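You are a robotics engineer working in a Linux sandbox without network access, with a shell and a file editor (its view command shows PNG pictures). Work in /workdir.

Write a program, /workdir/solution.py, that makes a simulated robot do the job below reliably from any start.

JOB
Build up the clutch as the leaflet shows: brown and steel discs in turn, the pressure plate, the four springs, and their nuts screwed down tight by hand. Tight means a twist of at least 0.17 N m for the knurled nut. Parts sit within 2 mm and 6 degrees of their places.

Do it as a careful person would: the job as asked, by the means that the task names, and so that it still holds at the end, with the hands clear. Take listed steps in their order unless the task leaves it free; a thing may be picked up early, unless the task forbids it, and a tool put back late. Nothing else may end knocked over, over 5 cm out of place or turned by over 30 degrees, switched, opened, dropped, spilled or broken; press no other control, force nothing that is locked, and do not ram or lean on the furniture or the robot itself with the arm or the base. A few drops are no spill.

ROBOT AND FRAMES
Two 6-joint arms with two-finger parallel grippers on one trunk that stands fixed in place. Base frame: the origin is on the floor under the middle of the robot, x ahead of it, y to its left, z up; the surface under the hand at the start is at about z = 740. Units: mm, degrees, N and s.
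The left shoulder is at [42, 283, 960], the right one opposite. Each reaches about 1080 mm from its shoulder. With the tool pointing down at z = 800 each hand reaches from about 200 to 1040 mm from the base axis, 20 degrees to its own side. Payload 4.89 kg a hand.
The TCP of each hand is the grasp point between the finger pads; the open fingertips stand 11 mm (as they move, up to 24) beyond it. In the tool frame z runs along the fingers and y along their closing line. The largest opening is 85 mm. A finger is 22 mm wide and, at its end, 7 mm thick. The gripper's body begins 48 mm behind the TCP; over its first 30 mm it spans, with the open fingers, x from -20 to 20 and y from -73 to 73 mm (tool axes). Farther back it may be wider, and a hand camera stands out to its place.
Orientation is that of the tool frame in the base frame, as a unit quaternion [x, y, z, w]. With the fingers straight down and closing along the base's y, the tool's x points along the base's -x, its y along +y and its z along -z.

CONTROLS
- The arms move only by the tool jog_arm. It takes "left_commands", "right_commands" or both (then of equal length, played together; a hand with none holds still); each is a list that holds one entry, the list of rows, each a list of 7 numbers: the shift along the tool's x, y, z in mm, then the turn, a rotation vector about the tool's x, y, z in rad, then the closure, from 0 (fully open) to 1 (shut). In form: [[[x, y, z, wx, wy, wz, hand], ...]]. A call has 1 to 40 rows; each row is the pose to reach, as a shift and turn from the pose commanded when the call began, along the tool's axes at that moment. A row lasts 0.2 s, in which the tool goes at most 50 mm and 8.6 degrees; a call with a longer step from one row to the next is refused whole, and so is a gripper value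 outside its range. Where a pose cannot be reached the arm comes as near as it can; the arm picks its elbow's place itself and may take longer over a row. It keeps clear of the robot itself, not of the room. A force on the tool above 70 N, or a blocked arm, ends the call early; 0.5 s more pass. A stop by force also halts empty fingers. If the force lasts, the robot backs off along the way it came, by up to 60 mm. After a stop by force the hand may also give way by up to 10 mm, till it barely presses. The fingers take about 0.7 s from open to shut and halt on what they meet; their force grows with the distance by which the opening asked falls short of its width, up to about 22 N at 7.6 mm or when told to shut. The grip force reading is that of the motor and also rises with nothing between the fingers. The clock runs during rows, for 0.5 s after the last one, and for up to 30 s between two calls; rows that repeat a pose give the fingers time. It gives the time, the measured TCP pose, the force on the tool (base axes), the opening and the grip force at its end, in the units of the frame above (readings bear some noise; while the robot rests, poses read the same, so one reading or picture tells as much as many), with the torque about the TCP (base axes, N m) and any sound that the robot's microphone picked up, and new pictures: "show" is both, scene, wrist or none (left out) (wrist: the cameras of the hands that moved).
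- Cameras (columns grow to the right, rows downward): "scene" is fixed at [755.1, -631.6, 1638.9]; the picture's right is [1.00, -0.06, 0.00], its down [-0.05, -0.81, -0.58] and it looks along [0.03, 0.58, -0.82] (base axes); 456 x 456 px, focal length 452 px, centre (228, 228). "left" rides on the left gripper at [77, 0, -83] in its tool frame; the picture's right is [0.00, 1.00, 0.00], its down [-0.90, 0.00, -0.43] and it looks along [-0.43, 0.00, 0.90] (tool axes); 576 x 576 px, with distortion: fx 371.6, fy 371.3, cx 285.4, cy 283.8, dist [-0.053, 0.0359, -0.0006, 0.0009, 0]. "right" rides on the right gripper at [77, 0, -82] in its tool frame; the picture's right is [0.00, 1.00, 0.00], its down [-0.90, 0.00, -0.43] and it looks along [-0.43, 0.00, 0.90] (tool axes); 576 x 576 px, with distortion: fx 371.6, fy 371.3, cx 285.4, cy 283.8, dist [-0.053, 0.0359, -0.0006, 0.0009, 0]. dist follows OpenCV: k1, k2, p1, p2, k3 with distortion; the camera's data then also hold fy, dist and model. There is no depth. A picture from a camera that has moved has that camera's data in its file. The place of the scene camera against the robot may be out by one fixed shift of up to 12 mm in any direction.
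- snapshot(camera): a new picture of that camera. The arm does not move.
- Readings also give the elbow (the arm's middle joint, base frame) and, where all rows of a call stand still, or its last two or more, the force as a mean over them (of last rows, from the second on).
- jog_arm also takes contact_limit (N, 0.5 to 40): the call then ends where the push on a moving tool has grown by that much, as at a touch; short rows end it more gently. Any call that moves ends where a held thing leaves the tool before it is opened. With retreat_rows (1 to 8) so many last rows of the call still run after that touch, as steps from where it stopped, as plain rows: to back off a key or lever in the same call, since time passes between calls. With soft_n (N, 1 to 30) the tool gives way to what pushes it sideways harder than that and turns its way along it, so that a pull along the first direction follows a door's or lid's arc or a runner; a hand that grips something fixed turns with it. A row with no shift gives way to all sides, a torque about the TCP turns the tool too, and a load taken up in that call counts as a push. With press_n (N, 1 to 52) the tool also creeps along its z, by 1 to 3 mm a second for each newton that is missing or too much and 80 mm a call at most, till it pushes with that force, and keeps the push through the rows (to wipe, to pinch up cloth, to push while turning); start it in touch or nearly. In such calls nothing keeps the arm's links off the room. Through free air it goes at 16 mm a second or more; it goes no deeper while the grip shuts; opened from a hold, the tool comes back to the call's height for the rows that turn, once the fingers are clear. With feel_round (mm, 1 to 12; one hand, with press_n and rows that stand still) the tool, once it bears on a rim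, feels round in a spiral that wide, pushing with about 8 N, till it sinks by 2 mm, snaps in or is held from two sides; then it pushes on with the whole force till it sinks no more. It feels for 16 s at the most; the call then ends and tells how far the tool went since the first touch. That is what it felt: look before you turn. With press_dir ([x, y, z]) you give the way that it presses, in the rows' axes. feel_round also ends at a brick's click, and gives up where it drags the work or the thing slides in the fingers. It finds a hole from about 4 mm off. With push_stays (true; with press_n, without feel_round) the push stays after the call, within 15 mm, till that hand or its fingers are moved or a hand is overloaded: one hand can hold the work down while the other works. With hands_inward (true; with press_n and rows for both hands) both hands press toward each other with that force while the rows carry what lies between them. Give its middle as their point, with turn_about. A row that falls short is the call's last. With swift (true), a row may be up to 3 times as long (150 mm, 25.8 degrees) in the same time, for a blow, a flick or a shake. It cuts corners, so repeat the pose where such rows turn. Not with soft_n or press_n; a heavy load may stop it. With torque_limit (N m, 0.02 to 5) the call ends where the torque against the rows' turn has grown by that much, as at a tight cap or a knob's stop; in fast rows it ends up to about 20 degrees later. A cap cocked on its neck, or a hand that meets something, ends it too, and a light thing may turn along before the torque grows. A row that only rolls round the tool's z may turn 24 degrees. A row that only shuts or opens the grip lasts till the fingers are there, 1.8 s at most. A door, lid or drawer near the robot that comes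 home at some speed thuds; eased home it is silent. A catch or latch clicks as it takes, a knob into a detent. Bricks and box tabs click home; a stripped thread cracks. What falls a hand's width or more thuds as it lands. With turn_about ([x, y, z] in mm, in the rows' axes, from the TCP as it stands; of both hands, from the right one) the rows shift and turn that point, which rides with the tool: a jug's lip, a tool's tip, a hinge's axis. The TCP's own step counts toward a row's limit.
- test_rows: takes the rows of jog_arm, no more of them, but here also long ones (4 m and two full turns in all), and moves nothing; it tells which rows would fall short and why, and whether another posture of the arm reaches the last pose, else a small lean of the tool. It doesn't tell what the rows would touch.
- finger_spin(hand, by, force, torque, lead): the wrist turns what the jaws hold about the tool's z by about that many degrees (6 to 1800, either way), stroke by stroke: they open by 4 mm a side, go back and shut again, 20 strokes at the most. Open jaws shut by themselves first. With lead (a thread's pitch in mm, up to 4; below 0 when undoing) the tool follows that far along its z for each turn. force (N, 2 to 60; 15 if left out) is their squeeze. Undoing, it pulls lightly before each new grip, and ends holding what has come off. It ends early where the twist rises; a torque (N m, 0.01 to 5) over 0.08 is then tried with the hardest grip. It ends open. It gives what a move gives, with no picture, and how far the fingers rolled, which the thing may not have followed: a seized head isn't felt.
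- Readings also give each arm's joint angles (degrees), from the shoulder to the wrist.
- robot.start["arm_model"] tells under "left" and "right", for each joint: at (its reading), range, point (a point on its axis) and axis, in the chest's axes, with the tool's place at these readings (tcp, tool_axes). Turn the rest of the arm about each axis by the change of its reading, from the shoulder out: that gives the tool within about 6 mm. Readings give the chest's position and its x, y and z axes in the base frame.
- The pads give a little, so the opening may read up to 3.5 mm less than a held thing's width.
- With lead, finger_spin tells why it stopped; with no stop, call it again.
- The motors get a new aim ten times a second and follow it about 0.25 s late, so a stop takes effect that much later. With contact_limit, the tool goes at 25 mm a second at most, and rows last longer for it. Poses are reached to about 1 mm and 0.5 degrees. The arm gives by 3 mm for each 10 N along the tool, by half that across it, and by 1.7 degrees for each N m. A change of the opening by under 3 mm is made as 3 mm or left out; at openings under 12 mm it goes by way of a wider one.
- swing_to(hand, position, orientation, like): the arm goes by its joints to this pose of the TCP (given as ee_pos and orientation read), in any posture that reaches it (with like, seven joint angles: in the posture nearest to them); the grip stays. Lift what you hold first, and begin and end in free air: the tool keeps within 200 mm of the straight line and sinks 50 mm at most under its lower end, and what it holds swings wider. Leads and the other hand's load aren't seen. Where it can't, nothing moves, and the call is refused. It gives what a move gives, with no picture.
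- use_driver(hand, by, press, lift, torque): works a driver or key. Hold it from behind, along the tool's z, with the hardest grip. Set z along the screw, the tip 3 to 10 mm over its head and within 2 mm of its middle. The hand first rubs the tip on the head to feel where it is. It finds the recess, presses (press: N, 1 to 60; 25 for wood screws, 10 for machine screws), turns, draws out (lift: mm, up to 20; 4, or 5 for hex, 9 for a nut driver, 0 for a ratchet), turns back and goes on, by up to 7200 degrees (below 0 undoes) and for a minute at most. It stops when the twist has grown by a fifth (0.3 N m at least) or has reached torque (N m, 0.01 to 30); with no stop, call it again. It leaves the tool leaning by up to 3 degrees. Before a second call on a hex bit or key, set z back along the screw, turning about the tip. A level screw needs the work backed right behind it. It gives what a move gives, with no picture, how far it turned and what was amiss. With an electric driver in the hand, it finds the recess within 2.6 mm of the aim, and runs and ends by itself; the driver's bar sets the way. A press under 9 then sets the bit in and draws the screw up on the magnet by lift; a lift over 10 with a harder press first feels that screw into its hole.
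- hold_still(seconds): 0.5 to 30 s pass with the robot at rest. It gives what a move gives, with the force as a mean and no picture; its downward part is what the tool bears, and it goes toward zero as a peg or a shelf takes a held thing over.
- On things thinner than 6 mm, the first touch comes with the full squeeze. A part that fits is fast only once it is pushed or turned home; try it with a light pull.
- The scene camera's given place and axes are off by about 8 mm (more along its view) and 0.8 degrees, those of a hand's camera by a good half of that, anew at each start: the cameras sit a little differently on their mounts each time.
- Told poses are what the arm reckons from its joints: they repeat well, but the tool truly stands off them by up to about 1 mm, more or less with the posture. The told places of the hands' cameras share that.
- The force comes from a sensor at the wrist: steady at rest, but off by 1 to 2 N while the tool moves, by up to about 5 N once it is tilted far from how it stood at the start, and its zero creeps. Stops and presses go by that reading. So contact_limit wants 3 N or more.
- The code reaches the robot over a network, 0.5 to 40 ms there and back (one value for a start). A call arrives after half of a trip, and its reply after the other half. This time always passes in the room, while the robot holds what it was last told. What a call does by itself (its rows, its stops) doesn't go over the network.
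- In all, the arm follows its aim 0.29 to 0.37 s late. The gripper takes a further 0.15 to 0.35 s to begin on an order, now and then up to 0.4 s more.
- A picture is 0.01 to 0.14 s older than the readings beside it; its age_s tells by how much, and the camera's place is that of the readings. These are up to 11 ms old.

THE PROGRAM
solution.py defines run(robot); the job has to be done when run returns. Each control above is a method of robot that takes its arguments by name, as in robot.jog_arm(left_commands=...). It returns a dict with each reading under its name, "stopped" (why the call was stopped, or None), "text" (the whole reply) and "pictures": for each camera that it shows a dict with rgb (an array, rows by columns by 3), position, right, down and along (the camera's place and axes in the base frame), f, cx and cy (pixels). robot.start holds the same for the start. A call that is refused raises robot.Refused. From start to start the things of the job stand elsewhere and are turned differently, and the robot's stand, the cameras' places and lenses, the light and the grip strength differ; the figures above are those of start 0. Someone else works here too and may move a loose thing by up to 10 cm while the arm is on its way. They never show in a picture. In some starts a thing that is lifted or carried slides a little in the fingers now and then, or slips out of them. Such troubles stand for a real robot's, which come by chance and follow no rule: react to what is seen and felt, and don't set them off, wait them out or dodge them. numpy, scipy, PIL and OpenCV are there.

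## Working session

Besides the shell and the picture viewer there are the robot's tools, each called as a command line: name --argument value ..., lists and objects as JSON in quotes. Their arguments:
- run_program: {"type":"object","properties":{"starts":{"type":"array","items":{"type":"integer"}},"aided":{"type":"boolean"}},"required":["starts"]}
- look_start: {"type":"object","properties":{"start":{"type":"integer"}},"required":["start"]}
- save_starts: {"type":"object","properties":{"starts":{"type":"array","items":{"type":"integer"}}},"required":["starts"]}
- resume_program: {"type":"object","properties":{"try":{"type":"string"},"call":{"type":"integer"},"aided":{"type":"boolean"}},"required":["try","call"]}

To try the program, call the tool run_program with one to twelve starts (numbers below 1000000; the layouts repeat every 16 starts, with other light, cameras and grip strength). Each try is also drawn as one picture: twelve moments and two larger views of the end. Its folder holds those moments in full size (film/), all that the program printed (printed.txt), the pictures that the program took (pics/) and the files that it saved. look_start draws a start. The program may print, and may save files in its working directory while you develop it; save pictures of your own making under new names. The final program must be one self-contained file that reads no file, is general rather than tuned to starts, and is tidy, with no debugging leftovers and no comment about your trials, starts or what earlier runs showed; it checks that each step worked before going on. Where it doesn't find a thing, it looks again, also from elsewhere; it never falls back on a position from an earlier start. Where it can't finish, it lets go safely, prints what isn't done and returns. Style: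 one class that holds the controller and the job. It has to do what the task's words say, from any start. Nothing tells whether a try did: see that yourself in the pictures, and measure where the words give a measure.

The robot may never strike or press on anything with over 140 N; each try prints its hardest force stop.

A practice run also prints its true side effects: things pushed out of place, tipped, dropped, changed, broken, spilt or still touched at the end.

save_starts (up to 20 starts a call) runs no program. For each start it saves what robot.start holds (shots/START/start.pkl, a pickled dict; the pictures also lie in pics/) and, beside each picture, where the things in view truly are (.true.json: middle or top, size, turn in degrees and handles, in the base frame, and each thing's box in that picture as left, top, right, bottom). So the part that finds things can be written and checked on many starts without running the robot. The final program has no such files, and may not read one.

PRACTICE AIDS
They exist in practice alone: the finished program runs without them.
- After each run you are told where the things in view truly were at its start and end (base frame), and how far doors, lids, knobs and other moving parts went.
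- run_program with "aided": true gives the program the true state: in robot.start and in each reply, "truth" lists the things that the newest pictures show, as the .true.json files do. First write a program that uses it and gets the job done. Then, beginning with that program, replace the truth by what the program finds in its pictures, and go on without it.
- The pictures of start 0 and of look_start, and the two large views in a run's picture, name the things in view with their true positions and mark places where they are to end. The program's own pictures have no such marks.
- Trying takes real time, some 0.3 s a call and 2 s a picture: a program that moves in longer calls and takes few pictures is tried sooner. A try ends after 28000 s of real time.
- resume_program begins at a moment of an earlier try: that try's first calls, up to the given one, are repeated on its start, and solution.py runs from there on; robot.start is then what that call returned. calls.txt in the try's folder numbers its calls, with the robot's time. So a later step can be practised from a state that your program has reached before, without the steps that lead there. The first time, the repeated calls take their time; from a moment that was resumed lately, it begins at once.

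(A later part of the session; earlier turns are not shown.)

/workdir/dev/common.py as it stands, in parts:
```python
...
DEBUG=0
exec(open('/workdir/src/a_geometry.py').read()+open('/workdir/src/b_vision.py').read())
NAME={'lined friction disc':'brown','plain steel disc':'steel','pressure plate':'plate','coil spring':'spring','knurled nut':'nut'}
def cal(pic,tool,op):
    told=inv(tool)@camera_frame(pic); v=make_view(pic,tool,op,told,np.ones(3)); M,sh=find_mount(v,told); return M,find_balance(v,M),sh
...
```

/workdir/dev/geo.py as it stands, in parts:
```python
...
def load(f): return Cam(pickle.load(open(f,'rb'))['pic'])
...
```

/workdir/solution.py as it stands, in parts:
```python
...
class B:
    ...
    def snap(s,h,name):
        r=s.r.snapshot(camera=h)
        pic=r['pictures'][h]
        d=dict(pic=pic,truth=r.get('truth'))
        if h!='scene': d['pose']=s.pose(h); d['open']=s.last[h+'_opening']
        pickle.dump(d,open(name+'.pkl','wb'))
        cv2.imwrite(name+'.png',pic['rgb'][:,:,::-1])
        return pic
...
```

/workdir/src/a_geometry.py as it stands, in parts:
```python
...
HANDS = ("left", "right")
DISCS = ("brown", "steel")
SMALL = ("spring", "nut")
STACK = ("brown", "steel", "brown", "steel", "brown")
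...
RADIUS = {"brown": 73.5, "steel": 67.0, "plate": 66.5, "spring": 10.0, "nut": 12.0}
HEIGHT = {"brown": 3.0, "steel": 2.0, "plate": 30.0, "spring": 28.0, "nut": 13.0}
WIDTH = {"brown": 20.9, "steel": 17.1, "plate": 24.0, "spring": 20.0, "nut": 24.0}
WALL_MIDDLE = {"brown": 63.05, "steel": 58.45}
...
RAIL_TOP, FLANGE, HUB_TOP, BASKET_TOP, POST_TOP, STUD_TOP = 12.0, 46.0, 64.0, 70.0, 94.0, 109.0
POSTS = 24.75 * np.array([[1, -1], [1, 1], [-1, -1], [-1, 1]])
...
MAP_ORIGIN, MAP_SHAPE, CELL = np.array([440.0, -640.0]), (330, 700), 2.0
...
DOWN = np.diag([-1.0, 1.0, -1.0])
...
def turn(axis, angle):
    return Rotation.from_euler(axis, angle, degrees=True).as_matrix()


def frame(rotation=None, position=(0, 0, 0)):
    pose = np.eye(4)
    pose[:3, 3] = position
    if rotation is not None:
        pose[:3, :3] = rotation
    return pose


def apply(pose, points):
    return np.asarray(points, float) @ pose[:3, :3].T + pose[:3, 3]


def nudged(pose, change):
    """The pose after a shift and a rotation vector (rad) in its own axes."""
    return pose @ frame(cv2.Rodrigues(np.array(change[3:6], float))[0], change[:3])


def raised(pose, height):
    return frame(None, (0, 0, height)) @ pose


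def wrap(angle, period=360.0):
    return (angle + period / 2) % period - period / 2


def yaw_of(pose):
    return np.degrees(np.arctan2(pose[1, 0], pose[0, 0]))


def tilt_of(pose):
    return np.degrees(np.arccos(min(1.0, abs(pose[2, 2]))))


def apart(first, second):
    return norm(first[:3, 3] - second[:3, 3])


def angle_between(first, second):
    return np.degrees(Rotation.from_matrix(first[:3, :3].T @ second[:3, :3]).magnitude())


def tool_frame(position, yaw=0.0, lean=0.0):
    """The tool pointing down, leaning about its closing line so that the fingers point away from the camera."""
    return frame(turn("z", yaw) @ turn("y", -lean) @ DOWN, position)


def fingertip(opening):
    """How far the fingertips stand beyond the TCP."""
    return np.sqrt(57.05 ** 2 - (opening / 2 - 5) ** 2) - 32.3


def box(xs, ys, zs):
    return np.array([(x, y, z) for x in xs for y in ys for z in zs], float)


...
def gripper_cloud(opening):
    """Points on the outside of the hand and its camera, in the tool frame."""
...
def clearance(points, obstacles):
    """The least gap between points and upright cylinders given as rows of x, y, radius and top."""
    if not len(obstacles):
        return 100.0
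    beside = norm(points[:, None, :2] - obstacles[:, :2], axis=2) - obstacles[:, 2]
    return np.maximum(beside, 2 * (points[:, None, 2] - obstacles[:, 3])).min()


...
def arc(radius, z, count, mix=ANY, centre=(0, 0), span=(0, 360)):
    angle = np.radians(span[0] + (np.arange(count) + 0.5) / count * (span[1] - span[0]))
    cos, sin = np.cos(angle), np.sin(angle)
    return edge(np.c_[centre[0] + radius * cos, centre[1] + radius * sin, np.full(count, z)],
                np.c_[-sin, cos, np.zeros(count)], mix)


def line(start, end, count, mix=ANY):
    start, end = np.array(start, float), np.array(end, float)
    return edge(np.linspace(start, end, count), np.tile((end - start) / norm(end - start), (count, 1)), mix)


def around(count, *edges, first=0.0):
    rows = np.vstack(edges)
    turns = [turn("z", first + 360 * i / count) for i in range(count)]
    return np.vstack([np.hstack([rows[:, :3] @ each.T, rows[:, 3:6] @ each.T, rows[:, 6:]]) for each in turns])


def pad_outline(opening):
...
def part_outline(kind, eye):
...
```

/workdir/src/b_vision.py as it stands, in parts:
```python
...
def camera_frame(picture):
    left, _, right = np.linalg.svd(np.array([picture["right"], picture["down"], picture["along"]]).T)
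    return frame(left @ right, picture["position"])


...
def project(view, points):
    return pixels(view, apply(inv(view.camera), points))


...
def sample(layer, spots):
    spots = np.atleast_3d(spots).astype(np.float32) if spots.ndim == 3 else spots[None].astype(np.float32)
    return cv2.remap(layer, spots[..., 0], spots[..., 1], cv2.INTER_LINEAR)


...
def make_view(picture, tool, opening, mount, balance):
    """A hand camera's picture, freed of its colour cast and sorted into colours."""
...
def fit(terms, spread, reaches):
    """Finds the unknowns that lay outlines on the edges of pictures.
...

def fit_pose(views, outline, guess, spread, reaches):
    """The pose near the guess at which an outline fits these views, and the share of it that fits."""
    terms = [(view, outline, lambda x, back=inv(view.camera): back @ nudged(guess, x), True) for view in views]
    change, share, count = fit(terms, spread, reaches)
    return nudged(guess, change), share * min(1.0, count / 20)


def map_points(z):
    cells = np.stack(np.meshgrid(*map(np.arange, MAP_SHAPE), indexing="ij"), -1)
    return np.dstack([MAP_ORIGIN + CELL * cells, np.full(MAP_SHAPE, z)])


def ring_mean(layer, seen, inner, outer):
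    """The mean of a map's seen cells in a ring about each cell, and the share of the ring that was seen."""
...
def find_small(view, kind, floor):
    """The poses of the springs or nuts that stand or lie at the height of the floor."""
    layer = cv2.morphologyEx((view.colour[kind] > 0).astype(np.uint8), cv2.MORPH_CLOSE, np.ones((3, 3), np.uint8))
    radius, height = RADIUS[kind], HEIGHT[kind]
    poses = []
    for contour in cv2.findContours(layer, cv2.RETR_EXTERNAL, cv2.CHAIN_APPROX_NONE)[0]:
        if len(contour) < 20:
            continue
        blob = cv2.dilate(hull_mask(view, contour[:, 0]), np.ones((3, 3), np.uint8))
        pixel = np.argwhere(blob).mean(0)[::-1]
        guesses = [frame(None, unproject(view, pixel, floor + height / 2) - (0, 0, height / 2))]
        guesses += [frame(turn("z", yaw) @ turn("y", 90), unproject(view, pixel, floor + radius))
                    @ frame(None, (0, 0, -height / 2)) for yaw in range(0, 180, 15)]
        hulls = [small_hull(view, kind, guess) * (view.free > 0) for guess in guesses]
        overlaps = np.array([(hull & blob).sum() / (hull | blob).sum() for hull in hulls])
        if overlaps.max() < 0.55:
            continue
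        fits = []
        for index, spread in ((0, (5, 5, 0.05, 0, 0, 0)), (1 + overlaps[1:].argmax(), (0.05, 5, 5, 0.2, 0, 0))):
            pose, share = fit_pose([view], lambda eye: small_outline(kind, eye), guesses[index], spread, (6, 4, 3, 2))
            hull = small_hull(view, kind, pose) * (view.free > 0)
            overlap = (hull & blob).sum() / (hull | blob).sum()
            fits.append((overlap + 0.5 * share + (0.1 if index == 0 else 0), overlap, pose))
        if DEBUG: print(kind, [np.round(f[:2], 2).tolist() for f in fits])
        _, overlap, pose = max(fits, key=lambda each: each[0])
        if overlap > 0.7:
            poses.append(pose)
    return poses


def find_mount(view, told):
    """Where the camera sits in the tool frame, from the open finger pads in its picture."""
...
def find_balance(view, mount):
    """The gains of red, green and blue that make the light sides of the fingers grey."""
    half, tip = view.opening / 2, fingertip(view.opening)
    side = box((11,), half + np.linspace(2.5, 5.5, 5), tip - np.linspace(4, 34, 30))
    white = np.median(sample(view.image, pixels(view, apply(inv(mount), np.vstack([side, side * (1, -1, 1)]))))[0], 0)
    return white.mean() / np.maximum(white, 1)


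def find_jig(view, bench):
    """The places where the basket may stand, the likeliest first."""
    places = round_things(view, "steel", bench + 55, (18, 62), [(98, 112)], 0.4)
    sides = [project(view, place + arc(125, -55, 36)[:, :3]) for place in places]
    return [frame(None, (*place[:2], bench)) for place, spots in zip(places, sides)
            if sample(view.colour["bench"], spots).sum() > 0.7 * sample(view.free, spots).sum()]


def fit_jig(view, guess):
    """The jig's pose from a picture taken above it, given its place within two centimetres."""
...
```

```bash
cd /workdir; python - <<'E'
s=open('src/b_vision.py').read()
s=s.replace("        if DEBUG: print(kind, [np.round(f[:2], 2).tolist() for f in fits])\n","")
s=s.replace('''def fit_pose(views, outline, guess, spread, reaches):
    """The pose near the guess at which an outline fits these views, and the share of it that fits."""
    terms = [(view, outline, lambda x, back=inv(view.camera): back @ nudged(guess, x), True) for view in views]
''','''def fit_pose(views, outline, guess, spread, reaches, masked=True):
    """The pose near the guess at which an outline fits these views, and the share of it that fits."""
    terms = [(view, outline, lambda x, back=inv(view.camera): back @ nudged(guess, x), masked) for view in views]
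''')
s=s.replace('''(18, 62), [(98, 112)], 0.4)''','''(0, 62), [(98, 112)], 0.45)''')
s+='''

def calibrate(views, mount, jig):
    """Refines the camera's mount and the jig's pose, and finds how far the fingers stand off the told TCP."""
    def offset(x):
        return frame(None, (x[6], x[7], 0))

    def placed(x):
        return nudged(jig, (*x[8:11], 0, 0, x[11]))

    terms = [(view, jig_outline, lambda x, tool=view.tool: inv(tool @ offset(x) @ nudged(mount, x)) @ placed(x), True)
             for view in views]
    terms += [(view, lambda eye, view=view: pad_outline(view.opening), lambda x: inv(nudged(mount, x)), False)
              for view in views]
    found, share, _ = fit(terms, (2, 2, 2, 0.01, 0.01, 0.01, 1, 1, 3, 3, 3, 0.02), (6, 5, 4, 3, 2, 2))
    return nudged(mount, found), offset(found), placed(found), share


def bench_share(view, points):
    """The share of these points at which the bare bench shows, of those that are in view."""
    spots = project(view, points)
    return (sample(view.colour["bench"], spots).sum() + 0.5) / (sample(view.free, spots).sum() + 1)
'''
open('src/b_vision.py','w').write(s)
E
cat > src/c_robot.py <<'E'


# ---------------------------------------------------------------- the robot and its job

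class ClutchBuilder:
    TRAVEL = 180.0
    MAX_STRETCH, MAX_ROLL = 812.0, 160.0
    PARK = {"left": (560, 520, 1080), "right": (560, -520, 1080)}
    LOOKOUTS = {"left": ((720, 400, 1130), (720, 80, 1130)), "right": ((720, -380, 1130), (720, -100, 1130))}
    GRIP_HEIGHT = {"brown": -2.5, "steel": -2.5, "plate": 13.0, "spring": 13.0, "nut": 1.5}

    def __init__(self, robot):
        self.robot = robot
        self.reading = robot.start
        self.shoulder = {hand: np.add(robot.start["chest position"], robot.start["arm_model"][hand]["point"][0])
                         for hand in HANDS}
        self.closure = dict.fromkeys(HANDS, 0.0)
        self.offset = {hand: np.eye(4) for hand in HANDS}
        self.mount, self.balance = {}, {}
        self.bench = 740.0
        self.bare = np.zeros(MAP_SHAPE, np.float32)
        self.jig = None
        self.things = []

    # ------------------------------------------------------------ moving

    def tool(self, hand):
        rotation = Rotation.from_quat(self.reading[hand + "_orientation"]).as_matrix()
        return frame(rotation, self.reading[hand + "_ee_pos"]) @ self.offset[hand]

    def opening(self, hand):
        return self.reading[hand + "_opening"]

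    def posture(self, hand, pose):
        """The arm's stretch from shoulder to wrist, its heading and the roll of its last joint."""
        side = 133.0 if hand == "left" else -133.0
        wrist = pose[:3, 3] - 242 * pose[:3, 2] - self.shoulder[hand]
        heading = np.arctan2(wrist[1], wrist[0]) + np.arcsin(side / np.hypot(*wrist[:2]))
        normal = np.array([-np.sin(heading), np.cos(heading), 0])
        link = np.cross(pose[:3, 2], normal)
        link /= norm(link)
        roll = np.arctan2(link @ pose[:3, 1] * -1, link @ pose[:3, 0] * -1)
        return norm(wrist + side * normal - 100 * link), np.degrees(heading), np.degrees(roll)

    def strain(self, hand, pose, lift):
        """How awkward it is to reach a pose from that far above; infinite where the arm cannot."""
        stretch, _, roll = self.posture(hand, raised(pose, lift))
        stretch = max(stretch, self.posture(hand, pose)[0])
        if stretch > self.MAX_STRETCH or abs(roll) > self.MAX_ROLL:
            return np.inf
        return abs(roll) / 30 + max(0.0, stretch - 795) / 4

    def within_reach(self, hand, pose):
        """The pose, drawn towards the shoulder as far as the arm needs."""
        pose = pose.copy()
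        while (excess := self.posture(hand, pose)[0] - self.MAX_STRETCH - 2) > 0:
            inwards = self.shoulder[hand][:2] - pose[:2, 3]
            pose[:2, 3] += inwards / norm(inwards) * (excess + 0.2)
        return pose

    def path(self, hand, start, end, pace):
        """Poses from start to end, turning the way round that the last joint allows."""
        ends = []
        for pose in (start, end):
            axis = np.cross(DOWN[2], pose[:3, 2])
            lean = axis * np.arccos(np.clip(-pose[2, 2], -1, 1)) / max(norm(axis), 1e-9)
            heading = self.posture(hand, pose)[1]
            yaw = yaw_of(Rotation.from_rotvec(-lean).as_matrix() @ pose[:3, :3] @ DOWN)
            ends.append(np.r_[pose[:3, 3], lean, heading + wrap(yaw - heading)])
        change = ends[1] - ends[0]
        count = max(1, norm(change[:3]) / pace, (np.degrees(norm(change[3:6])) + abs(change[6])) / 7.5)
        return [self.within_reach(hand, frame(Rotation.from_rotvec(each[3:6]).as_matrix() @ turn("z", each[6]) @ DOWN,
                                              each[:3]))
                for each in np.linspace(ends[0], ends[1], int(np.ceil(count)) + 1)[1:]]

    def row(self, hand, pose):
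        step = self.offset[hand] @ inv(self.tool(hand)) @ pose @ inv(self.offset[hand])
        return [*map(float, step[:3, 3]), *map(float, Rotation.from_matrix(step[:3, :3]).as_rotvec()),
                self.closure[hand]]

    def jog(self, hand, rows, **options):
        """Plays rows; tells whether they ran to their end."""
        self.reading = self.robot.jog_arm(**{hand + "_commands": [rows]}, **options)
        return not self.reading["stopped"]

    def move(self, hand, *targets, pace=40.0, **options):
        """Goes through poses on straight lines; tells whether nothing stopped the hand."""
        ends = [self.tool(hand), *targets]
        poses = [pose for start, end in zip(ends, ends[1:]) for pose in self.path(hand, start, end, pace)]
        while poses:
            rows = []
            while poses and len(rows) < 38 and angle_between(self.tool(hand), poses[0]) < 160:
                rows.append(self.row(hand, poses.pop(0)))
            if not self.jog(hand, rows + rows[-1:], **options):
                return False
        return True

    def settle(self, hand, target):
        """Goes to a pose close by and takes out what error remains."""
        for _ in range(3):
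            if apart(self.tool(hand), target) < 0.25 and angle_between(self.tool(hand), target) < 0.2:
                break
            self.move(hand, target, pace=10)

    def travel(self, hand, target, pace=40.0):
        """Goes up, over everything on the bench, and down to a pose."""
        start = self.tool(hand)
        over = [raised(pose, max(0.0, self.bench + self.TRAVEL - pose[2, 3])) for pose in (start, target)]
        if not self.move(hand, *over, target, pace=pace):
            raise RuntimeError(f"the {hand} hand was stopped on its way: {self.reading['stopped']}")

    def open_to(self, hand, opening):
        self.closure[hand] = float(np.clip(1 - opening / 85, 0, 1))
        self.jog(hand, [[0.0] * 6 + [self.closure[hand]]] * 3)

    def park(self, hand):
        target = tool_frame(self.PARK[hand])
        if apart(self.tool(hand), target) > 10:
            self.travel(hand, target)

    def take_turn(self, hand):
        self.park("right" if hand == "left" else "left")

    # ------------------------------------------------------------ looking

    def look(self, hand):
        picture = self.robot.snapshot(camera=hand)["pictures"][hand]
        seen = picture, self.tool(hand), self.opening(hand)
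        if hand not in self.mount:
            told = inv(self.tool(hand)) @ camera_frame(picture)
            view = make_view(*seen, told, np.ones(3))
            mount, share = find_mount(view, told)
            self.mount[hand] = mount if share > 0.6 else told
            self.balance[hand] = find_balance(view, self.mount[hand])
        return make_view(*seen, self.mount[hand], self.balance[hand])

    def take_stock(self, view, kinds=tuple(RADIUS)):
        """Brings the list of loose parts and the map of the bare bench up to date; returns the parts seen."""
        seen = [SimpleNamespace(kind=kind, pose=pose) for kind in kinds
                for pose in (find_small if kind in SMALL else find_large)(view, kind, self.bench)
                if self.jig is None or norm(pose[:2, 3] - self.jig[:2, 3]) > 80]
        self.things = [thing for thing in self.things if not self.outdated(thing, view, seen)] + seen
        spots = project(view, map_points(self.bench))
        self.bare = np.where(sample(view.free, spots) > 0.99, sample(view.colour["bench"], spots), self.bare)
        return seen

    @staticmethod
    def outdated(thing, view, seen):
        if any(other.kind == thing.kind and apart(other.pose, thing.pose) < 1.5 * RADIUS[thing.kind] for other in seen):
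            return True
        body = arc(WALL_MIDDLE.get(thing.kind, RADIUS[thing.kind] / 2), 2, 24)[:, :3]
        return bench_share(view, apply(thing.pose, body)) > 0.7

    def survey(self, shift=(0, 0, 0)):
        views = []
        for hand in reversed(HANDS):
            self.take_turn(hand)
            for place in self.LOOKOUTS[hand]:
                self.travel(hand, tool_frame(np.add(place, shift)))
                views.append(self.look(hand))
                self.take_stock(views[-1])
        return views

    def locate_jig(self):
        """Finds the basket and, from all round it, measures its pose and the left hand's camera."""
        for shift in ((0, 0, 0), (-60, 130, 0), (60, -130, -60)):
            for guess in [place for view in self.survey(shift)[::-1] for place in find_jig(view, self.bench)][:3]:
                self.travel("left", tool_frame(guess[:3, 3] + (-15, 0, self.TRAVEL)))
                jig, share = fit_jig(self.look("left"), guess)
                if share < 0.5:
                    continue
                views = []
                for yaw in (-25, -135, -80, 30, 110):
                    self.move("left", tool_frame(jig[:3, 3] + (-20, 10, 160), yaw))
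                    views.append(self.look("left"))
                mount, offset, jig, share = calibrate(views, self.mount["left"], jig)
                if share > 0.6:
                    self.mount["left"], self.offset["left"] = mount, self.offset["left"] @ offset
                    self.jig, self.bench = jig, jig[2, 3]
                    return
        raise RuntimeError("the basket was not found")

    # ------------------------------------------------------------ planning

    def obstacles(self, without=None):
        """Upright cylinders round the jig and the loose parts."""
        rows = [(*self.jig[:2, 3], radius, self.bench + top)
                for radius, top in ((80, 37), (74.5, BASKET_TOP), (47, STUD_TOP + 5))]
        rim = around(4, line((72, -72, 0), (72, 60, 0), 12))[:, :3]
        rows += [(x, y, 13, self.bench + 12) for x, y, _ in apply(self.jig, rim)]
        for thing in self.things:
            if thing is not without:
                rims = apply(thing.pose, np.vstack([arc(RADIUS[thing.kind], z, 8)[:, :3]
                                                    for z in (0, HEIGHT[thing.kind])]))
                middle = rims.mean(0)
                rows.append((*middle[:2], norm(rims[:, :2] - middle[:2], axis=1).max(), rims[:, 2].max()))
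        return np.array(rows)

    def grasps(self, thing):
        """The poses in which the tool can hold a thing, each with how far it leans."""
        kind, tip = thing.kind, fingertip(WIDTH[thing.kind])
        if kind in DISCS:
            spots = [(frame(turn("z", angle)) @ tool_frame((WALL_MIDDLE[kind], 0, self.GRIP_HEIGHT[kind]), yaw), 0)
                     for angle in range(0, 360, 30) for yaw in (-90, 90)]
        else:
            spots = [(tool_frame((0, 0, self.GRIP_HEIGHT[kind] + 0.19 * lean), yaw, lean), lean)
                     for yaw in range(0, 360, 15) for lean in (0, 4, 8, 12)]
        for spot, lean in spots:
            grasp = thing.pose @ spot @ frame(None, (0, 0, -tip))
            lowest = apply(grasp, box((-11, 11), (-18, 18), (tip,)))[:, 2].min()
            yield raised(grasp, max(0.0, self.bench + 0.3 - lowest)), lean

    def best_goal(self, hand, held, site):
        """The least awkward pose of the tool that brings a held thing to one of a site's seats, and its cost."""
        goals = [seat @ inv(held) for seat in site.seats]
        costs = [self.strain(hand, goal, site.lift) for goal in goals]
        costs = [cost + site.cost(goal) if cost < np.inf else cost for goal, cost in zip(goals, costs)]
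        return min(costs), goals[int(np.argmin(costs))]

    def crowding(self, pose, kind, obstacles):
        """What it costs to have the hand, opened for this kind, among obstacles."""
        gap = clearance(apply(pose, gripper_cloud(WIDTH[kind] + 16)), obstacles)
        return np.inf if gap < 1.5 else max(0.0, 12 - gap) ** 2 / 5

    def best_grasp(self, hand, thing, site=None, view=None):
        """The best pose to take a thing in so that it can go on to a site, and its cost."""
        obstacles, options = self.obstacles(thing), []
        for grasp, lean in self.grasps(thing):
            cost = lean / 2 + self.strain(hand, grasp, 45)
            if cost < np.inf:
                cost += self.crowding(grasp, thing.kind, obstacles) + angle_between(grasp, self.tool(hand)) / 90
                if view and thing.kind in DISCS:
                    soles = box(np.linspace(-14, 14, 8), (-26, -22, -18, -14, 14, 18, 22, 26), (fingertip(20) - 2,))
                    cost += 20 * (1 - bench_share(view, apply(grasp, soles)))
                options.append((cost, grasp))
        best = np.inf, None
        for cost, grasp in sorted(options, key=lambda each: each[0]):
            if cost < best[0]:
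                cost += self.best_goal(hand, inv(grasp) @ thing.pose, site)[0] if site else 0
                best = min(best, (cost, grasp), key=lambda each: each[0])
        return best

    def jig_site(self, kind, post=(0, 0)):
        """Where a part is let go or set on over the basket, and from how far above it comes."""
        def between_posts(goal):
            closing = yaw_of(inv(self.jig) @ goal)
            return 0.0 if kind in SMALL or abs(wrap(closing, 90)) < 10 else np.inf

        height = {"brown": BASKET_TOP + 0.5, "steel": BASKET_TOP + 3, "plate": STUD_TOP + 3,
                  "spring": STUD_TOP + 3, "nut": STUD_TOP + 3}[kind]
        step = 10 if kind in SMALL else 30 if kind in DISCS else 90
        seats = [self.jig @ frame(turn("z", yaw), (*post, height)) for yaw in range(0, 360, step)]
        return SimpleNamespace(seats=seats, lift=45 if kind in DISCS else 3, cost=between_posts)

    def bench_sites(self, thing, onward):
        """Bare places on the bench where the left hand can take a thing on to its site, the best first."""
        kind, obstacles = thing.kind, self.obstacles(thing)
        bare = ring_mean(self.bare, np.ones_like(self.bare), 0, RADIUS[kind] + 14)[0][::4, ::4].ravel()
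        places = map_points(self.bench)[::4, ::4].reshape(-1, 3)
        gap = (norm(places[:, None, :2] - obstacles[:, :2], axis=2) - obstacles[:, 2]).min(1) - RADIUS[kind]
        far = np.max([norm(places[:, :2] - self.shoulder[hand][:2], axis=1) for hand in HANDS], axis=0)
        far -= WALL_MIDDLE.get(kind, 0) / 2
        merit = np.minimum(gap, 45) + 200 * bare - np.maximum(0, far - 860) / 3 - far / 50
        merit[(gap < 4) | (bare < 0.85) | (far > 960)] = -np.inf
        while merit.max() > -np.inf:
            place = places[merit.argmax()]
            merit[norm(places - place, axis=1) < 15] = -np.inf
            there = SimpleNamespace(kind=kind, pose=frame(None, place))
            if self.best_grasp("left", there, onward)[0] < np.inf:
                yield SimpleNamespace(seats=[frame(turn("z", yaw), place) for yaw in range(0, 360, 15)], lift=45,
                                      cost=lambda goal: self.crowding(goal, kind, obstacles))

    # ------------------------------------------------------------ handling

    def find_again(self, hand, thing):
        """Looks at a thing; returns the view and the nearest thing of its kind in it, if any."""
        view = self.look(hand)
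        alike = [other for other in self.take_stock(view)
                 if other.kind == thing.kind and apart(other.pose, thing.pose) < 130]
        return view, min(alike, key=lambda other: apart(other.pose, thing.pose), default=None)

    def pick(self, hand, thing, site):
        """Takes a thing from the bench; returns its pose in the tool frame, or None."""
        kind = thing.kind
        self.take_turn(hand)
        self.open_to(hand, 85)
        _, grasp = self.best_grasp(hand, thing, site)
        self.travel(hand, raised(grasp, self.bench + self.TRAVEL - grasp[2, 3]))
        view, thing = self.find_again(hand, thing)
        grasp = self.best_grasp(hand, thing, site, view)[1] if thing else None
        if grasp is None:
            return None
        held = inv(grasp) @ thing.pose
        above = HEIGHT[kind] - self.GRIP_HEIGHT[kind] + 15
        self.closure[hand] = 1 - (WIDTH[kind] + 16) / 85
        self.travel(hand, raised(grasp, above))
        spread = (2, 2, 0.05, 0, 0, 0) if kind in SMALL else (2, 2, 1, 0.01, 0.01, 0.03)
        pose, share = fit_pose([self.look(hand)], lambda eye: part_outline(kind, eye), thing.pose, spread, (8, 5, 3, 2))
        if share < 0.5:
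            return None
        grasp = pose @ inv(held)
        self.settle(hand, raised(grasp, above))
        if not self.move(hand, grasp, pace=4, contact_limit=5):
            self.move(hand, raised(grasp, above))
            return None
        self.open_to(hand, 0)
        held = inv(self.tool(hand)) @ pose
        self.move(hand, raised(self.tool(hand), 45), pace=12)
        if not self.holds(hand, kind):
            return None
        self.things.remove(thing)
        return self.in_hand(hand, kind, held)

    def holds(self, hand, kind):
        return abs(self.opening(hand) - WIDTH[kind] + 1) < 4

    def in_hand(self, hand, kind, held):
        """The pose of a held thing in the tool frame as the camera sees it now, or None if it is gone."""
        view = self.look(hand)
        spread = (1, 1, 1, 0.03, 0.03, 0) if kind in SMALL else (2, 2, 2, 0.05, 0.05, 0.05)
        pose, share = fit_pose([view], lambda eye: part_outline(kind, eye), view.tool @ held, spread,
                               (10, 7, 5, 3, 2, 2), masked=kind not in SMALL)
        return inv(view.tool) @ pose if self.holds(hand, kind) and share > 0.4 else None

    def carry(self, hand, kind, held, site, above):
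        """Brings a held thing over its site; returns its pose in the tool frame and the tool's goal, or None."""
        goal = self.best_goal(hand, held, site)[1]
        seat = goal @ held
        self.travel(hand, raised(goal, above), pace=30)
        held = self.in_hand(hand, kind, held)
        if held is None:
            return None
        goal = seat @ inv(held)
        self.settle(hand, raised(goal, above))
        return held, goal

    def relay(self, thing, onward):
        """The right hand brings a thing within the left hand's reach."""
        for site in self.bench_sites(thing, onward):
            if self.best_grasp("right", thing, site)[0] < np.inf:
                break
        else:
            return
        held = self.pick("right", thing, site)
        over = None if held is None else self.carry("right", thing.kind, held, site, 15)
        if over:
            held, goal = over
            self.move("right", raised(goal, 3), pace=4, contact_limit=5)
            self.move("right", raised(goal, -2), pace=1, contact_limit=3)
            self.things.append(SimpleNamespace(kind=thing.kind, pose=self.tool("right") @ held))
            self.open_to("right", WIDTH[thing.kind] + 14)
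            self.move("right", raised(self.tool("right"), 45), pace=15)

    def fetch(self, kind, site, above):
        """Gets a part of this kind into the left hand and over its site."""
        for attempt in range(10):
            things = [thing for thing in self.things if thing.kind == kind]
            costs = [self.best_grasp("left", thing, site)[0] for thing in things]
            if not things:
                self.survey()
            elif min(costs) == np.inf:
                self.relay(min(things, key=lambda thing: -thing.pose[1, 3]), site)
            else:
                held = self.pick("left", things[int(np.argmin(costs))], site)
                over = None if held is None else self.carry("left", kind, held, site, above)
                if over:
                    return over
        raise RuntimeError(f"no {kind} could be brought to the basket")

    def lay_disc(self, kind):
        held, goal = self.fetch(kind, self.jig_site(kind), 10)
        self.move("left", goal, pace=2, contact_limit=4)
        self.settle("left", goal)
        self.look("left")
        self.open_to("left", WIDTH[kind] + 14)
        self.look("left")
        self.move("left", raised(self.tool("left"), 50), pace=15)
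        self.open_to("left", 85)
        self.move("left", tool_frame(self.jig[:3, 3] + (-20, 10, 160), -25))
        self.look("left")

    def lay_plate(self):
        held, goal = self.fetch("plate", self.jig_site("plate"), 2)
        self.move("left", raised(goal, FLANGE + 13 + 4 - STUD_TOP - 3), pace=3, contact_limit=6)
        self.move("left", raised(goal, FLANGE + 13 - 2 - STUD_TOP - 3), pace=1, contact_limit=5)
        self.look("left")
        self.open_to("left", WIDTH["plate"] + 14)
        self.move("left", raised(self.tool("left"), 50), pace=15)
        self.open_to("left", 85)
        self.move("left", tool_frame(self.jig[:3, 3] + (-20, 10, 160), -25))
        self.look("left")

    def set_spring(self, post):
        held, goal = self.fetch("spring", self.jig_site("spring", post), 2)
        self.move("left", raised(goal, 78 - STUD_TOP - 3), pace=3, contact_limit=4)
        self.look("left")
        self.open_to("left", WIDTH["spring"] + 10)
        self.move("left", raised(self.tool("left"), 35), pace=15)
        self.look("left")

    def build(self):
        self.locate_jig()
        for kind in STACK:
            self.lay_disc(kind)
        self.lay_plate()
        for post in POSTS:
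            self.set_spring(post)
E
cat > dev/tail.py <<'E'


# ---- dev harness
import pickle, sys, traceback
NAME={'lined friction disc':'brown','plain steel disc':'steel','pressure plate':'plate','coil spring':'spring','knurled nut':'nut'}
def fm(a,n=1): return '['+' '.join(f'{x:.{n}f}' for x in np.ravel(a))+']'
def rv(P): return np.degrees(Rotation.from_matrix(P[:3,:3]).as_rotvec())
class Spy:
    def __init__(s,r): s.r=r; s.start=r.start; s.Refused=r.Refused; s.n=0; s.last=None; s.snap=None; s.log=open('log.txt','w')
    def __getattr__(s,k):
        f=getattr(s.r,k)
        def g(**kw):
            s.n+=1; r=f(**kw); s.last=r
            if k=='snapshot': s.snap=r; return r
            if k=='test_rows': return r
            h=kw.get('hand') or ('left' if 'left_commands' in kw else 'right' if 'right_commands' in kw else 'left')
            rows=kw.get(h+'_commands',[[]])[0]; o={a:b for a,b in kw.items() if 'commands' not in a and a!='hand'}
            who='>'.join([f.name for f in traceback.extract_stack()[:-1] if f.name not in('jog','run','g','<module>','job','build')][-3:])
            print(s.n,who,h[0],len(rows),o or '',f"t{r['time']:.0f}",fm(r[h+'_ee_pos']),'F',fm(r[h+'_wrist_force']),'M',fm(r[h+'_moment'],2),'op',r[h+'_opening'],r[h+'_grasp_force'],r['stopped'] or '',*[l for l in r['text'].split('\n') if l.split(':')[0] not in KNOWN],file=s.log,flush=True)
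            return r
        return g
KNOWN={'time','chest position','chest axes',''}|{h+'_'+k for h in HANDS for k in('ee_pos','orientation','wrist_force','moment','opening','grasp_force','joint angles','elbow')}
def say(spy,*a): print(*a,file=spy.log,flush=True)
class Dev(ClutchBuilder):
    nv=0
    def truth(s,kind,pose):
        T=s.robot.snap.get('truth') if s.robot.snap else None
        if not T: return ''
        T=T['things'] if isinstance(T,dict) else T
        c=apply(pose,(0,0,HEIGHT[kind]/2)); tt=[t for t in T if NAME.get(t['name'])==kind]
        if not tt: return 'no truth'
        t=min(tt,key=lambda t:norm(c-t['centre']))
        return f"est-true {fm(c-t['centre'])} tilt {tilt_of(pose):.1f}/{t['tilt']} yaw {wrap(yaw_of(pose)-t['yaw'],90 if kind=='plate' else 30):.1f}"
    def look(s,hand):
        v=super().look(hand); s.nv+=1; r=s.robot.snap; who=traceback.extract_stack()[-2].name
        name=f'v{s.robot.n:03d}'
        pickle.dump(dict(pic=r['pictures'][hand],tool=v.tool,opening=v.opening,mount=s.mount[hand],balance=s.balance[hand],truth=r.get('truth'),who=who,hand=hand,jig=s.jig,bench=s.bench),open(name+'.pkl','wb'))
        T=r.get('truth'); extra=''
        if T and s.jig is not None and norm(v.tool[:2,3]-s.jig[:2,3])<90:
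            T=T['things'] if isinstance(T,dict) else T
            extra=' '.join(f"{NAME[t['name']][:2]}{fm(np.array(t['centre'])-s.jig[:3,3])}t{t['tilt']}y{wrap(t['yaw'],30):.0f}" for t in T if t['name'] in NAME and norm(np.array(t['centre'][:2])-s.jig[:2,3])<70)
        say(s.robot,s.robot.n,'LOOK',who,hand[0],extra); return v
    def in_hand(s,hand,kind,held,*a,**k):
        new=super().in_hand(hand,kind,held,*a,**k)
        if new is None: say(s.robot,'   in_hand',kind,'LOST')
        else: d=inv(held)@new; say(s.robot,'   in_hand',kind,'change',fm(new[:3,3]-held[:3,3]),fm(rv(d)),s.truth(kind,s.tool(hand)@new))
        return new
    def mark(s,name):
        st={k:v for k,v in s.__dict__.items() if k not in('robot','reading')}
        pickle.dump(st,open(f'state_{s.robot.n:03d}.pkl','wb')); say(s.robot,'== MARK',s.robot.n,name)
    def locate_jig(s):
        super().locate_jig(); say(s.robot,'jig',fm(s.jig[:3,3],2),f'{yaw_of(s.jig):.2f}','offset',fm(s.offset['left'][:3,3],2))
        say(s.robot,'things',*[t.kind[:2]+fm(t.pose[:2,3],0) for t in s.things])
    def fetch(s,kind,*a,**k):
        s.mark('fetch '+kind); return super().fetch(kind,*a,**k)
_fit_pose=fit_pose
def run(robot):
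    spy=Spy(robot); b=Dev(spy)
    try: job(b)
    except Exception: traceback.print_exc(file=spy.log); traceback.print_exc()
    spy.log.flush()
def restore(b,path):
    b.__dict__.update(pickle.load(open(path,'rb'))); b.robot.n=int(path[-7:-4])
E
cat > dev/build.sh <<'E'
#!/bin/bash
# build.sh [jobfile]: dev build
cd /workdir; cat src/a_geometry.py <(echo; echo) src/b_vision.py src/c_robot.py dev/tail.py ${1:-dev/job.py} > solution.py; python -c "import ast;ast.parse(open('solution.py').read())"
E
chmod +x dev/build.sh; cat > dev/job.py <<'E'
def job(b):
    b.locate_jig()
    for kind in STACK[:2]: b.lay_disc(kind)
E
dev/build.sh
cat > dev/t_post.py <<'E'
exec(open('dev/common.py').read()); exec(open('src/c_robot.py').read())
s=pickle.load(open('shots/1/start.pkl','rb')); b=ClutchBuilder(SimpleNamespace(start=s))
for h in HANDS: print(b.posture(h,b.tool(h)),s[h+'_joint angles'])
print(b.posture('left',tool_frame((905,22,855),-25,5)),b.posture('left',tool_frame((905,22,855),60,0)))
P=b.path('left',tool_frame((700,0,900),140,5),tool_frame((800,100,900),-150,0),40); print(len(P),[round(b.posture('left',p)[2]) for p in P[::6]], angle_between(P[-1],tool_frame((800,100,900),-150,0)))
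P=b.path('left',tool_frame((700,0,900),0,0),tool_frame((800,100,900),-50,12),40); print(angle_between(P[-1],tool_frame((800,100,900),-50,12)))
# jig fit on saved views
V=[]
d=pickle.load(open('runs/004_start1/F0.pkl','rb')); M,W,sh=cal(d['pic'],frame(d['pose'][1],d['pose'][0]),d['open'])
for n in (0,1,2,6,7):
    d=pickle.load(open(f'runs/004_start1/L{n:02d}.pkl','rb')); V.append(make_view(d['pic'],frame(d['pose'][1],d['pose'][0]),d['open'],M,W))
t=time.time()
for g in ((880,50),(892,41),(868,62)):
    J,sh=fit_jig(V[0],frame(None,(*g,740))); print(J[:3,3].round(1),round(yaw_of(J),2),round(sh,2),round(time.time()-t,1))
m,o,J,sh=calibrate(V,M,J); print((inv(M)@m)[:3,3].round(2),o[:3,3].round(2),J[:3,3].round(2),yaw_of(J),sh,time.time()-t)
E
python dev/t_post.py
```

```text
(np.float64(506.7645855780472), np.float64(-6.081021774479935), np.float64(6.081033845408785)) [6.0, -2.9, 0.0, 103.4, 100.5, 89.9, 6.0]
(np.float64(509.39027269870206), np.float64(6.774119404131129), np.float64(-6.774119404131129)) [6.7, -2.1, 0.0, 103.0, 100.8, 90.0, 6.7]
(np.float64(813.4443695197708), np.float64(-16.852717591270515), np.float64(-8.11669343558078)) (np.float64(835.6454386693472), np.float64(-17.03804099975121), np.float64(77.0380409997512))
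40 [156, 111, 66, 21, -24, -69, -114] 0.0
1.5171975566583897e-14
[880.1  49.2 739.6] 0.01 0.86 0.7
[880.1  49.2 739.6] 0.01 0.86 1.3
[880.1  49.2 739.6] 0.01 0.86 2.0
[-0.11 -0.04  0.03] [0.23 0.01 0.  ] [880.03  49.4  739.62] 0.05766379563183335 0.8885044213763937 2.4435675144195557
```

run_program --starts '[0]' --aided true

```text
start 0: the program ran to its end; ended at 57 s after 33 calls; force stops 0; side effects: clutch lined is still touched; picture: runs/005_start0/film.png
truly, at the start (base frame, mm): lined friction disc middle [680.0, 290.0, 753.0], turned -82.0 degrees; plain steel disc middle [704.0, 505.0, 753.0], turned -73.0 degrees; lined friction disc middle [923.0, -96.0, 749.0], turned -102.0 degrees; plain steel disc middle [886.0, 297.0, 753.0], turned -86.0 degrees; lined friction disc middle [886.0, 475.0, 754.0], turned -73.0 degrees; pressure plate middle [952.0, -358.0, 755.0], turned 15.0 degrees; coil spring middle [742.0, -59.0, 754.0], turned -112.0 degrees; coil spring middle [697.0, -55.0, 754.0], turned -37.0 degrees; coil spring middle [798.0, -108.0, 754.0], turned 113.0 degrees; coil spring middle [860.0, -238.0, 754.0], turned -132.0 degrees; knurled nut middle [729.0, 17.0, 746.0], turned 118.0 degrees; knurled nut middle [605.0, -85.0, 746.0], turned 155.0 degrees; knurled nut middle [769.0, -159.0, 746.0], turned 31.0 degrees; knurled nut middle [711.0, -302.0, 746.0], turned -149.0 degrees
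truly, at the end (base frame, mm): lined friction disc middle [680.0, 290.0, 753.0], turned -82.0 degrees; plain steel disc middle [704.0, 505.0, 753.0], turned -73.0 degrees; lined friction disc middle [923.0, -96.0, 749.0], turned -102.0 degrees; plain steel disc middle [886.0, 297.0, 753.0], turned -86.0 degrees; lined friction disc middle [886.0, 475.0, 798.0], turned -73.0 degrees; pressure plate middle [952.0, -358.0, 755.0], turned 15.0 degrees; coil spring middle [742.0, -59.0, 754.0], turned -112.0 degrees; coil spring middle [697.0, -55.0, 754.0], turned -37.0 degrees; coil spring middle [798.0, -108.0, 754.0], turned 113.0 degrees; coil spring middle [860.0, -238.0, 754.0], turned -132.0 degrees; knurled nut middle [729.0, 17.0, 746.0], turned 118.0 degrees; knurled nut middle [605.0, -85.0, 746.0], turned 155.0 degrees; knurled nut middle [769.0, -159.0, 746.0], turned 31.0 degrees; knurled nut middle [711.0, -302.0, 746.0], turned -149.0 degrees; leaflet middle [1196.0, 197.0, 873.0], turned -78.0 degrees; copper grease tin middle [1250.0, 619.0, 785.0], turned -90.0 degrees
Traceback (most recent call last):
  File "solution.py", line 1026, in run
    try: job(b)
         ~~~^^^
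  File "solution.py", line 1033, in job
    for kind in STACK[:2]: b.lay_disc(kind)
                           ~~~~~~~~~~^^^^^^
  File "solution.py", line 931, in lay_disc
    held, goal = self.fetch(kind, self.jig_site(kind), 10)
                 ~~~~~~~~~~^^^^^^^^^^^^^^^^^^^^^^^^^^^^^^^
  File "solution.py", line 1022, in fetch
    s.mark('fetch '+kind); return super().fetch(kind,*a,**k)
                                  ~~~~~~~~~~~~~^^^^^^^^^^^^^
  File "solution.py", line 924, in fetch
    held = self.pick("left", things[int(np.argmin(costs))], site)
  File "solution.py", line 871, in pick
    self.things.remove(thing)
    ~~~~~~~~~~~~~~~~~~^^^^^^^
ValueError: The truth value of an array with more than one element is ambiguous. Use a.any() or a.all()
```

```bash
cd /workdir; cut -c1-230 runs/005_start0/log.txt | head -45; ls runs/005_start0; head -5 runs/005_start0/calls.txt
```

```text
1 park>travel>move l 11  t3 [559.6 520.1 1079.8] F [0.1 -0.6 -0.2] M [0.08 -0.01 -0.01] op 85.1 0.1  left_mean force: [0.06, 0.08, 0.04] right_mean force: [0.17, -0.69, -0.02] left joints allow a turn about the tool's z of: [140.0
2 survey>travel>move r 7  t5 [719.7 -380.0 1130.1] F [0.5 0.3 0.3] M [-0.03 0.07 -0.03] op 85.1 0.2  left_mean force: [0.05, -0.51, 0.15] right_mean force: [0.15, -0.47, 0.51] right joints allow a turn about the tool's z of: [180.
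3 LOOK survey r 
4 survey>travel>move r 11  t9 [719.4 -99.7 1129.6] F [0.3 -0.5 0.6] M [0.07 0.02 0.00] op 85.1 0.0  left_mean force: [0.11, -0.21, 0.11] right_mean force: [0.15, -0.3, 0.5] right joints allow a turn about the tool's z of: [160.0, 
5 LOOK survey r 
6 park>travel>move r 15  t14 [561.1 -520.8 1080.7] F [0.3 0.1 1.1] M [-0.02 0.03 -0.01] op 85.1 0.1  left_mean force: [0.16, -0.27, -0.08] right_mean force: [-0.01, -0.71, 0.8] right joints allow a turn about the tool's z of: [200
7 survey>travel>move l 9  t16 [720.3 399.8 1130.0] F [-0.2 -0.1 0.1] M [0.00 -0.02 -0.01] op 85.1 0.1  left_mean force: [0.26, -0.34, 0.48] right_mean force: [-0.07, -0.33, 0.17] left joints allow a turn about the tool's z of: [16
8 LOOK survey l 
9 survey>travel>move l 11  t20 [720.2 80.0 1129.7] F [0.1 -0.2 0.2] M [0.01 0.02 -0.01] op 85.1 0.1  left_mean force: [0.01, -0.6, 0.58] right_mean force: [-0.07, -0.1, 0.62] left joints allow a turn about the tool's z of: [190.0,
10 LOOK survey l 
11 locate_jig>travel>move l 9  t24 [798.4 100.5 920.4] F [0.4 0.2 0.2] M [-0.06 0.04 -0.01] op 85.1 0.1  left_mean force: [0.8, -0.09, -0.04] right_mean force: [-0.3, -0.36, -0.11] left joints allow a turn about the tool's z of: [
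12 LOOK locate_jig l 
13 locate_jig>locate_jig>move l 5  t26 [810.0 109.8 899.7] F [-0.3 -0.4 0.1] M [0.04 -0.06 0.00] op 85.1 0.1  left joints allow a turn about the tool's z of: [160.0, -180.0]
14 LOOK locate_jig l 
15 locate_jig>locate_jig>move l 16  t30 [810.7 109.4 899.3] F [0.3 -0.2 0.1] M [0.01 0.04 -0.01] op 85.1 0.1  left joints allow a turn about the tool's z of: [50.0, -290.0]
16 LOOK locate_jig l 
17 locate_jig>locate_jig>move l 9  t33 [809.6 109.6 899.3] F [0.5 -0.4 0.3] M [0.05 0.06 -0.01] op 85.1 0.0  left joints allow a turn about the tool's z of: [100.0, -240.0]
18 LOOK locate_jig l 
19 locate_jig>locate_jig>move l 16  t37 [809.4 109.6 899.4] F [0.3 -0.2 0.2] M [0.02 0.04 -0.01] op 85.1 0.1  left joints allow a turn about the tool's z of: [210.0, -130.0]
20 LOOK locate_jig l 
21 locate_jig>locate_jig>move l 12  t40 [810.1 110.1 899.5] F [0.2 -0.3 0.1] M [0.04 0.03 0.00] op 85.1 0.1  left joints allow a turn about the tool's z of: [290.0, -50.0]
22 LOOK locate_jig l 
jig [829.92 99.76 739.87] 0.03 offset [0.06 0.05 0.00]
things pl[953 -358] nu[712 -302] st[703 505] br[885 476] br[679 290] br[922 -95] st[884 297] sp[860 -237] sp[797 -107] sp[742 -59] sp[696 -55] nu[769 -158] nu[728 18] nu[605 -85]
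== MARK 22 fetch brown
23 fetch>pick>open_to l 3  t42 [810.1 110.1 899.5] F [0.3 -0.5 -0.1] M [0.06 0.04 -0.01] op 85.1 0.1  left_mean force: [0.09, -0.39, 0.0] right_mean force: [-0.43, -0.21, -0.33] left joints allow a turn about the tool's z of: [290
24 pick>travel>move l 16  t46 [867.4 536.9 918.8] F [0.0 -0.4 0.1] M [0.05 -0.02 -0.01] op 85.1 0.1  left_mean force: [0.1, -0.03, 0.36] right_mean force: [0.09, 0.03, -0.32] left joints allow a turn about the tool's z of: [170.0,
25 LOOK find_again l 
26 pick>travel>move l 10  t49 [904.5 414.6 794.4] F [-0.2 -0.4 0.0] M [0.04 -0.02 0.01] op 37.1 0.2  left joints allow a turn about the tool's z of: [180.0, -160.0]
27 LOOK pick l 
28 pick>settle>move l 2  t50 [904.4 414.5 794.6] F [-0.1 -0.2 0.3] M [0.02 -0.02 0.01] op 37.1 0.1  left joints allow a turn about the tool's z of: [180.0, -160.0]
29 pick>settle>move l 2  t51 [904.6 413.4 794.2] F [0.0 -0.4 0.4] M [0.05 0.01 0.01] op 37.1 0.0  left joints allow a turn about the tool's z of: [180.0, -160.0]
30 pick>settle>move l 2  t52 [904.7 414.6 794.2] F [0.3 -0.5 0.3] M [0.05 0.03 0.00] op 37.1 0.0  left joints allow a turn about the tool's z of: [180.0, -160.0]
31 fetch>pick>move l 7 {'contact_limit': 5} t54 [905.0 414.5 774.5] F [-0.1 -0.3 0.7] M [0.07 -0.01 0.01] op 37.1 0.3  left joints allow a turn about the tool's z of: [180.0, -160.0]
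32 fetch>pick>open_to l 3  t56 [904.9 414.4 774.7] F [-0.8 -0.4 0.9] M [0.07 -0.12 0.01] op 19.5 21.5  left_mean force: [-0.29, -0.23, 1.0] right_mean force: [0.12, -0.87, 0.0] left joints allow a turn about the tool's z of: [180.
33 fetch>pick>move l 5  t57 [904.5 414.2 819.2] F [0.4 -0.6 -0.9] M [0.05 0.04 -0.01] op 19.5 22.0  left joints allow a turn about the tool's z of: [180.0, -160.0]
Traceback (most recent call last):
  File "solution.py", line 1026, in run
    try: job(b)
         ~~~^^^
  File "solution.py", line 1033, in job
    for kind in STACK[:2]: b.lay_disc(kind)
                           ~~~~~~~~~~^^^^^^
  File "solution.py", line 931, in lay_disc
    held, goal = self.fetch(kind, self.jig_site(kind), 10)
calls.txt
film
film.png
log.txt
pics
printed.txt
solution.py
state_022.pkl
v003.pkl
v005.pkl
v008.pkl
v010.pkl
v012.pkl
v014.pkl
v016.pkl
v018.pkl
v020.pkl
v022.pkl
v025.pkl
v027.pkl
1 2.9 s jog_arm
2 5.0 s jog_arm
3 5.0 s snapshot
4 8.9 s jog_arm
5 8.9 s snapshot
```

```bash
cd /workdir; python - <<'E'
s=open('src/c_robot.py').read()
s=s.replace("        self.things.remove(thing)\n","        self.things = [other for other in self.things if other is not thing]\n")
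open('src/c_robot.py','w').write(s)
t=open('dev/tail.py').read()
t=t.replace("if l.split(':')[0] not in KNOWN]","if l.split(':')[0] not in KNOWN and 'joints allow' not in l]").replace("'joint angles','elbow')","'joint angles','elbow','mean force')")
open('dev/tail.py','w').write(t)
E
cat > dev/job.py <<'E'
def job(b):
    restore(b,'/workdir/runs/005_start0/state_022.pkl')
    h='left'; T0=b.tool(h)
    def go(d,n=2,r=(0,0,0),**k):
        b.jog(h,[[*map(float,d),*map(float,r),0.]]*n,**k); D=inv(T0)@b.tool(h); return fm(D[:3,3])+fm(rv(D),2)
    print('zero'); [print(go((0,0,0))) for _ in range(3)]
    print('y+0.2'); [print(go((0,0.2,0))) for _ in range(6)]
    print('y-0.2'); [print(go((0,-0.2,0))) for _ in range(6)]
    print('x+-5'); [print(go((5*(-1)**i,0,0))) for i in range(6)]
    print('z+-5'); [print(go((0,0,5*(-1)**i))) for i in range(4)]
    print('z+-5 long'); [print(go((0,0,5*(-1)**i),n=8)) for i in range(4)]
E
dev/build.sh
```

```text
(no output)
```

resume_program --try "005_start0" --call 22

```text
start 0: the program ran to its end; ended at 75 s after 29 calls; force stops 0; side effects: none; picture: runs/006_start0/film.png
truly, at the start (base frame, mm): lined friction disc middle [680.0, 290.0, 753.0], turned -82.0 degrees; plain steel disc middle [704.0, 505.0, 753.0], turned -73.0 degrees; lined friction disc middle [923.0, -96.0, 749.0], turned -102.0 degrees; plain steel disc middle [886.0, 297.0, 753.0], turned -86.0 degrees; lined friction disc middle [886.0, 475.0, 754.0], turned -73.0 degrees; pressure plate middle [952.0, -358.0, 755.0], turned 15.0 degrees; coil spring middle [742.0, -59.0, 754.0], turned -112.0 degrees; coil spring middle [697.0, -55.0, 754.0], turned -37.0 degrees; coil spring middle [798.0, -108.0, 754.0],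 turned 113.0 degrees; coil spring middle [860.0, -238.0, 754.0], turned -132.0 degrees; knurled nut middle [729.0, 17.0, 746.0], turned 118.0 degrees; knurled nut middle [605.0, -85.0, 746.0], turned 155.0 degrees; knurled nut middle [769.0, -159.0, 746.0], turned 31.0 degrees; knurled nut middle [711.0, -302.0, 746.0], turned -149.0 degrees
truly, at the end (base frame, mm): lined friction disc middle [680.0, 290.0, 753.0], turned -82.0 degrees; plain steel disc middle [704.0, 505.0, 753.0], turned -73.0 degrees; lined friction disc middle [923.0, -96.0, 749.0], turned -102.0 degrees; plain steel disc middle [886.0, 297.0, 753.0], turned -86.0 degrees; lined friction disc middle [886.0, 475.0, 754.0], turned -73.0 degrees; pressure plate middle [952.0, -358.0, 755.0], turned 15.0 degrees; coil spring middle [742.0, -59.0, 754.0], turned -112.0 degrees; coil spring middle [697.0, -55.0, 754.0], turned -37.0 degrees; coil spring middle [798.0, -108.0, 754.0], turned 113.0 degrees; coil spring middle [860.0, -238.0, 754.0], turned -132.0 degrees; knurled nut middle [729.0, 17.0, 746.0], turned 118.0 degrees; knurled nut middle [605.0, -85.0, 746.0], turned 155.0 degrees; knurled nut middle [769.0, -159.0, 746.0], turned 31.0 degrees; knurled nut middle [711.0, -302.0, 746.0], turned -149.0 degrees; leaflet middle [1196.0, 197.0, 873.0], turned -78.0 degrees
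zero
[-0.0 0.0 0.0][0.00 -0.00 0.16]
[-0.0 0.0 0.0][0.00 -0.00 0.16]
[-0.0 0.0 0.0][0.00 -0.00 0.16]
y+0.2
[-0.0 0.0 0.0][0.00 -0.00 0.16]
[-0.0 0.0 0.0][0.00 -0.00 0.16]
[-0.0 0.0 0.0][0.00 -0.00 0.16]
[-0.0 0.0 0.0][0.00 -0.00 0.16]
[-0.0 0.0 0.0][0.00 -0.00 0.16]
[-0.4 1.0 -0.1][0.00 -0.00 0.16]
y-0.2
[-0.4 1.0 -0.1][0.00 -0.00 0.16]
[-0.0 0.4 -0.1][0.00 -0.00 0.16]
[-0.1 0.5 -0.3][0.00 -0.00 0.16]
[-0.1 0.5 -0.2][0.00 -0.00 0.16]
[-0.1 0.5 -0.2][0.00 -0.00 0.16]
[-0.1 0.5 -0.2][0.00 -0.00 0.16]
x+-5
[4.4 0.2 -0.4][0.00 -0.00 0.16]
[-0.0 0.3 -0.2][0.00 -0.00 0.16]
[4.8 0.1 -0.3][0.00 -0.00 0.16]
[0.2 0.1 -0.4][0.00 -0.00 0.16]
[5.0 -0.2 -0.6][0.00 -0.00 0.16]
[0.3 0.3 -0.1][0.00 -0.00 0.16]
z+-5
[-0.1 0.2 4.8][0.00 -0.00 0.16]
[0.2 0.3 -0.3][0.00 -0.00 0.16]
[0.3 0.3 4.8][0.00 -0.00 0.16]
[0.4 0.5 -0.3][0.00 -0.00 0.16]
z+-5 long
[0.5 0.2 4.7][0.00 -0.00 0.16]
[0.3 0.3 -0.2][0.00 -0.00 0.16]
[0.4 0.6 4.8][0.00 -0.00 0.16]
[0.2 0.5 -0.2][0.00 -0.00 0.16]
```

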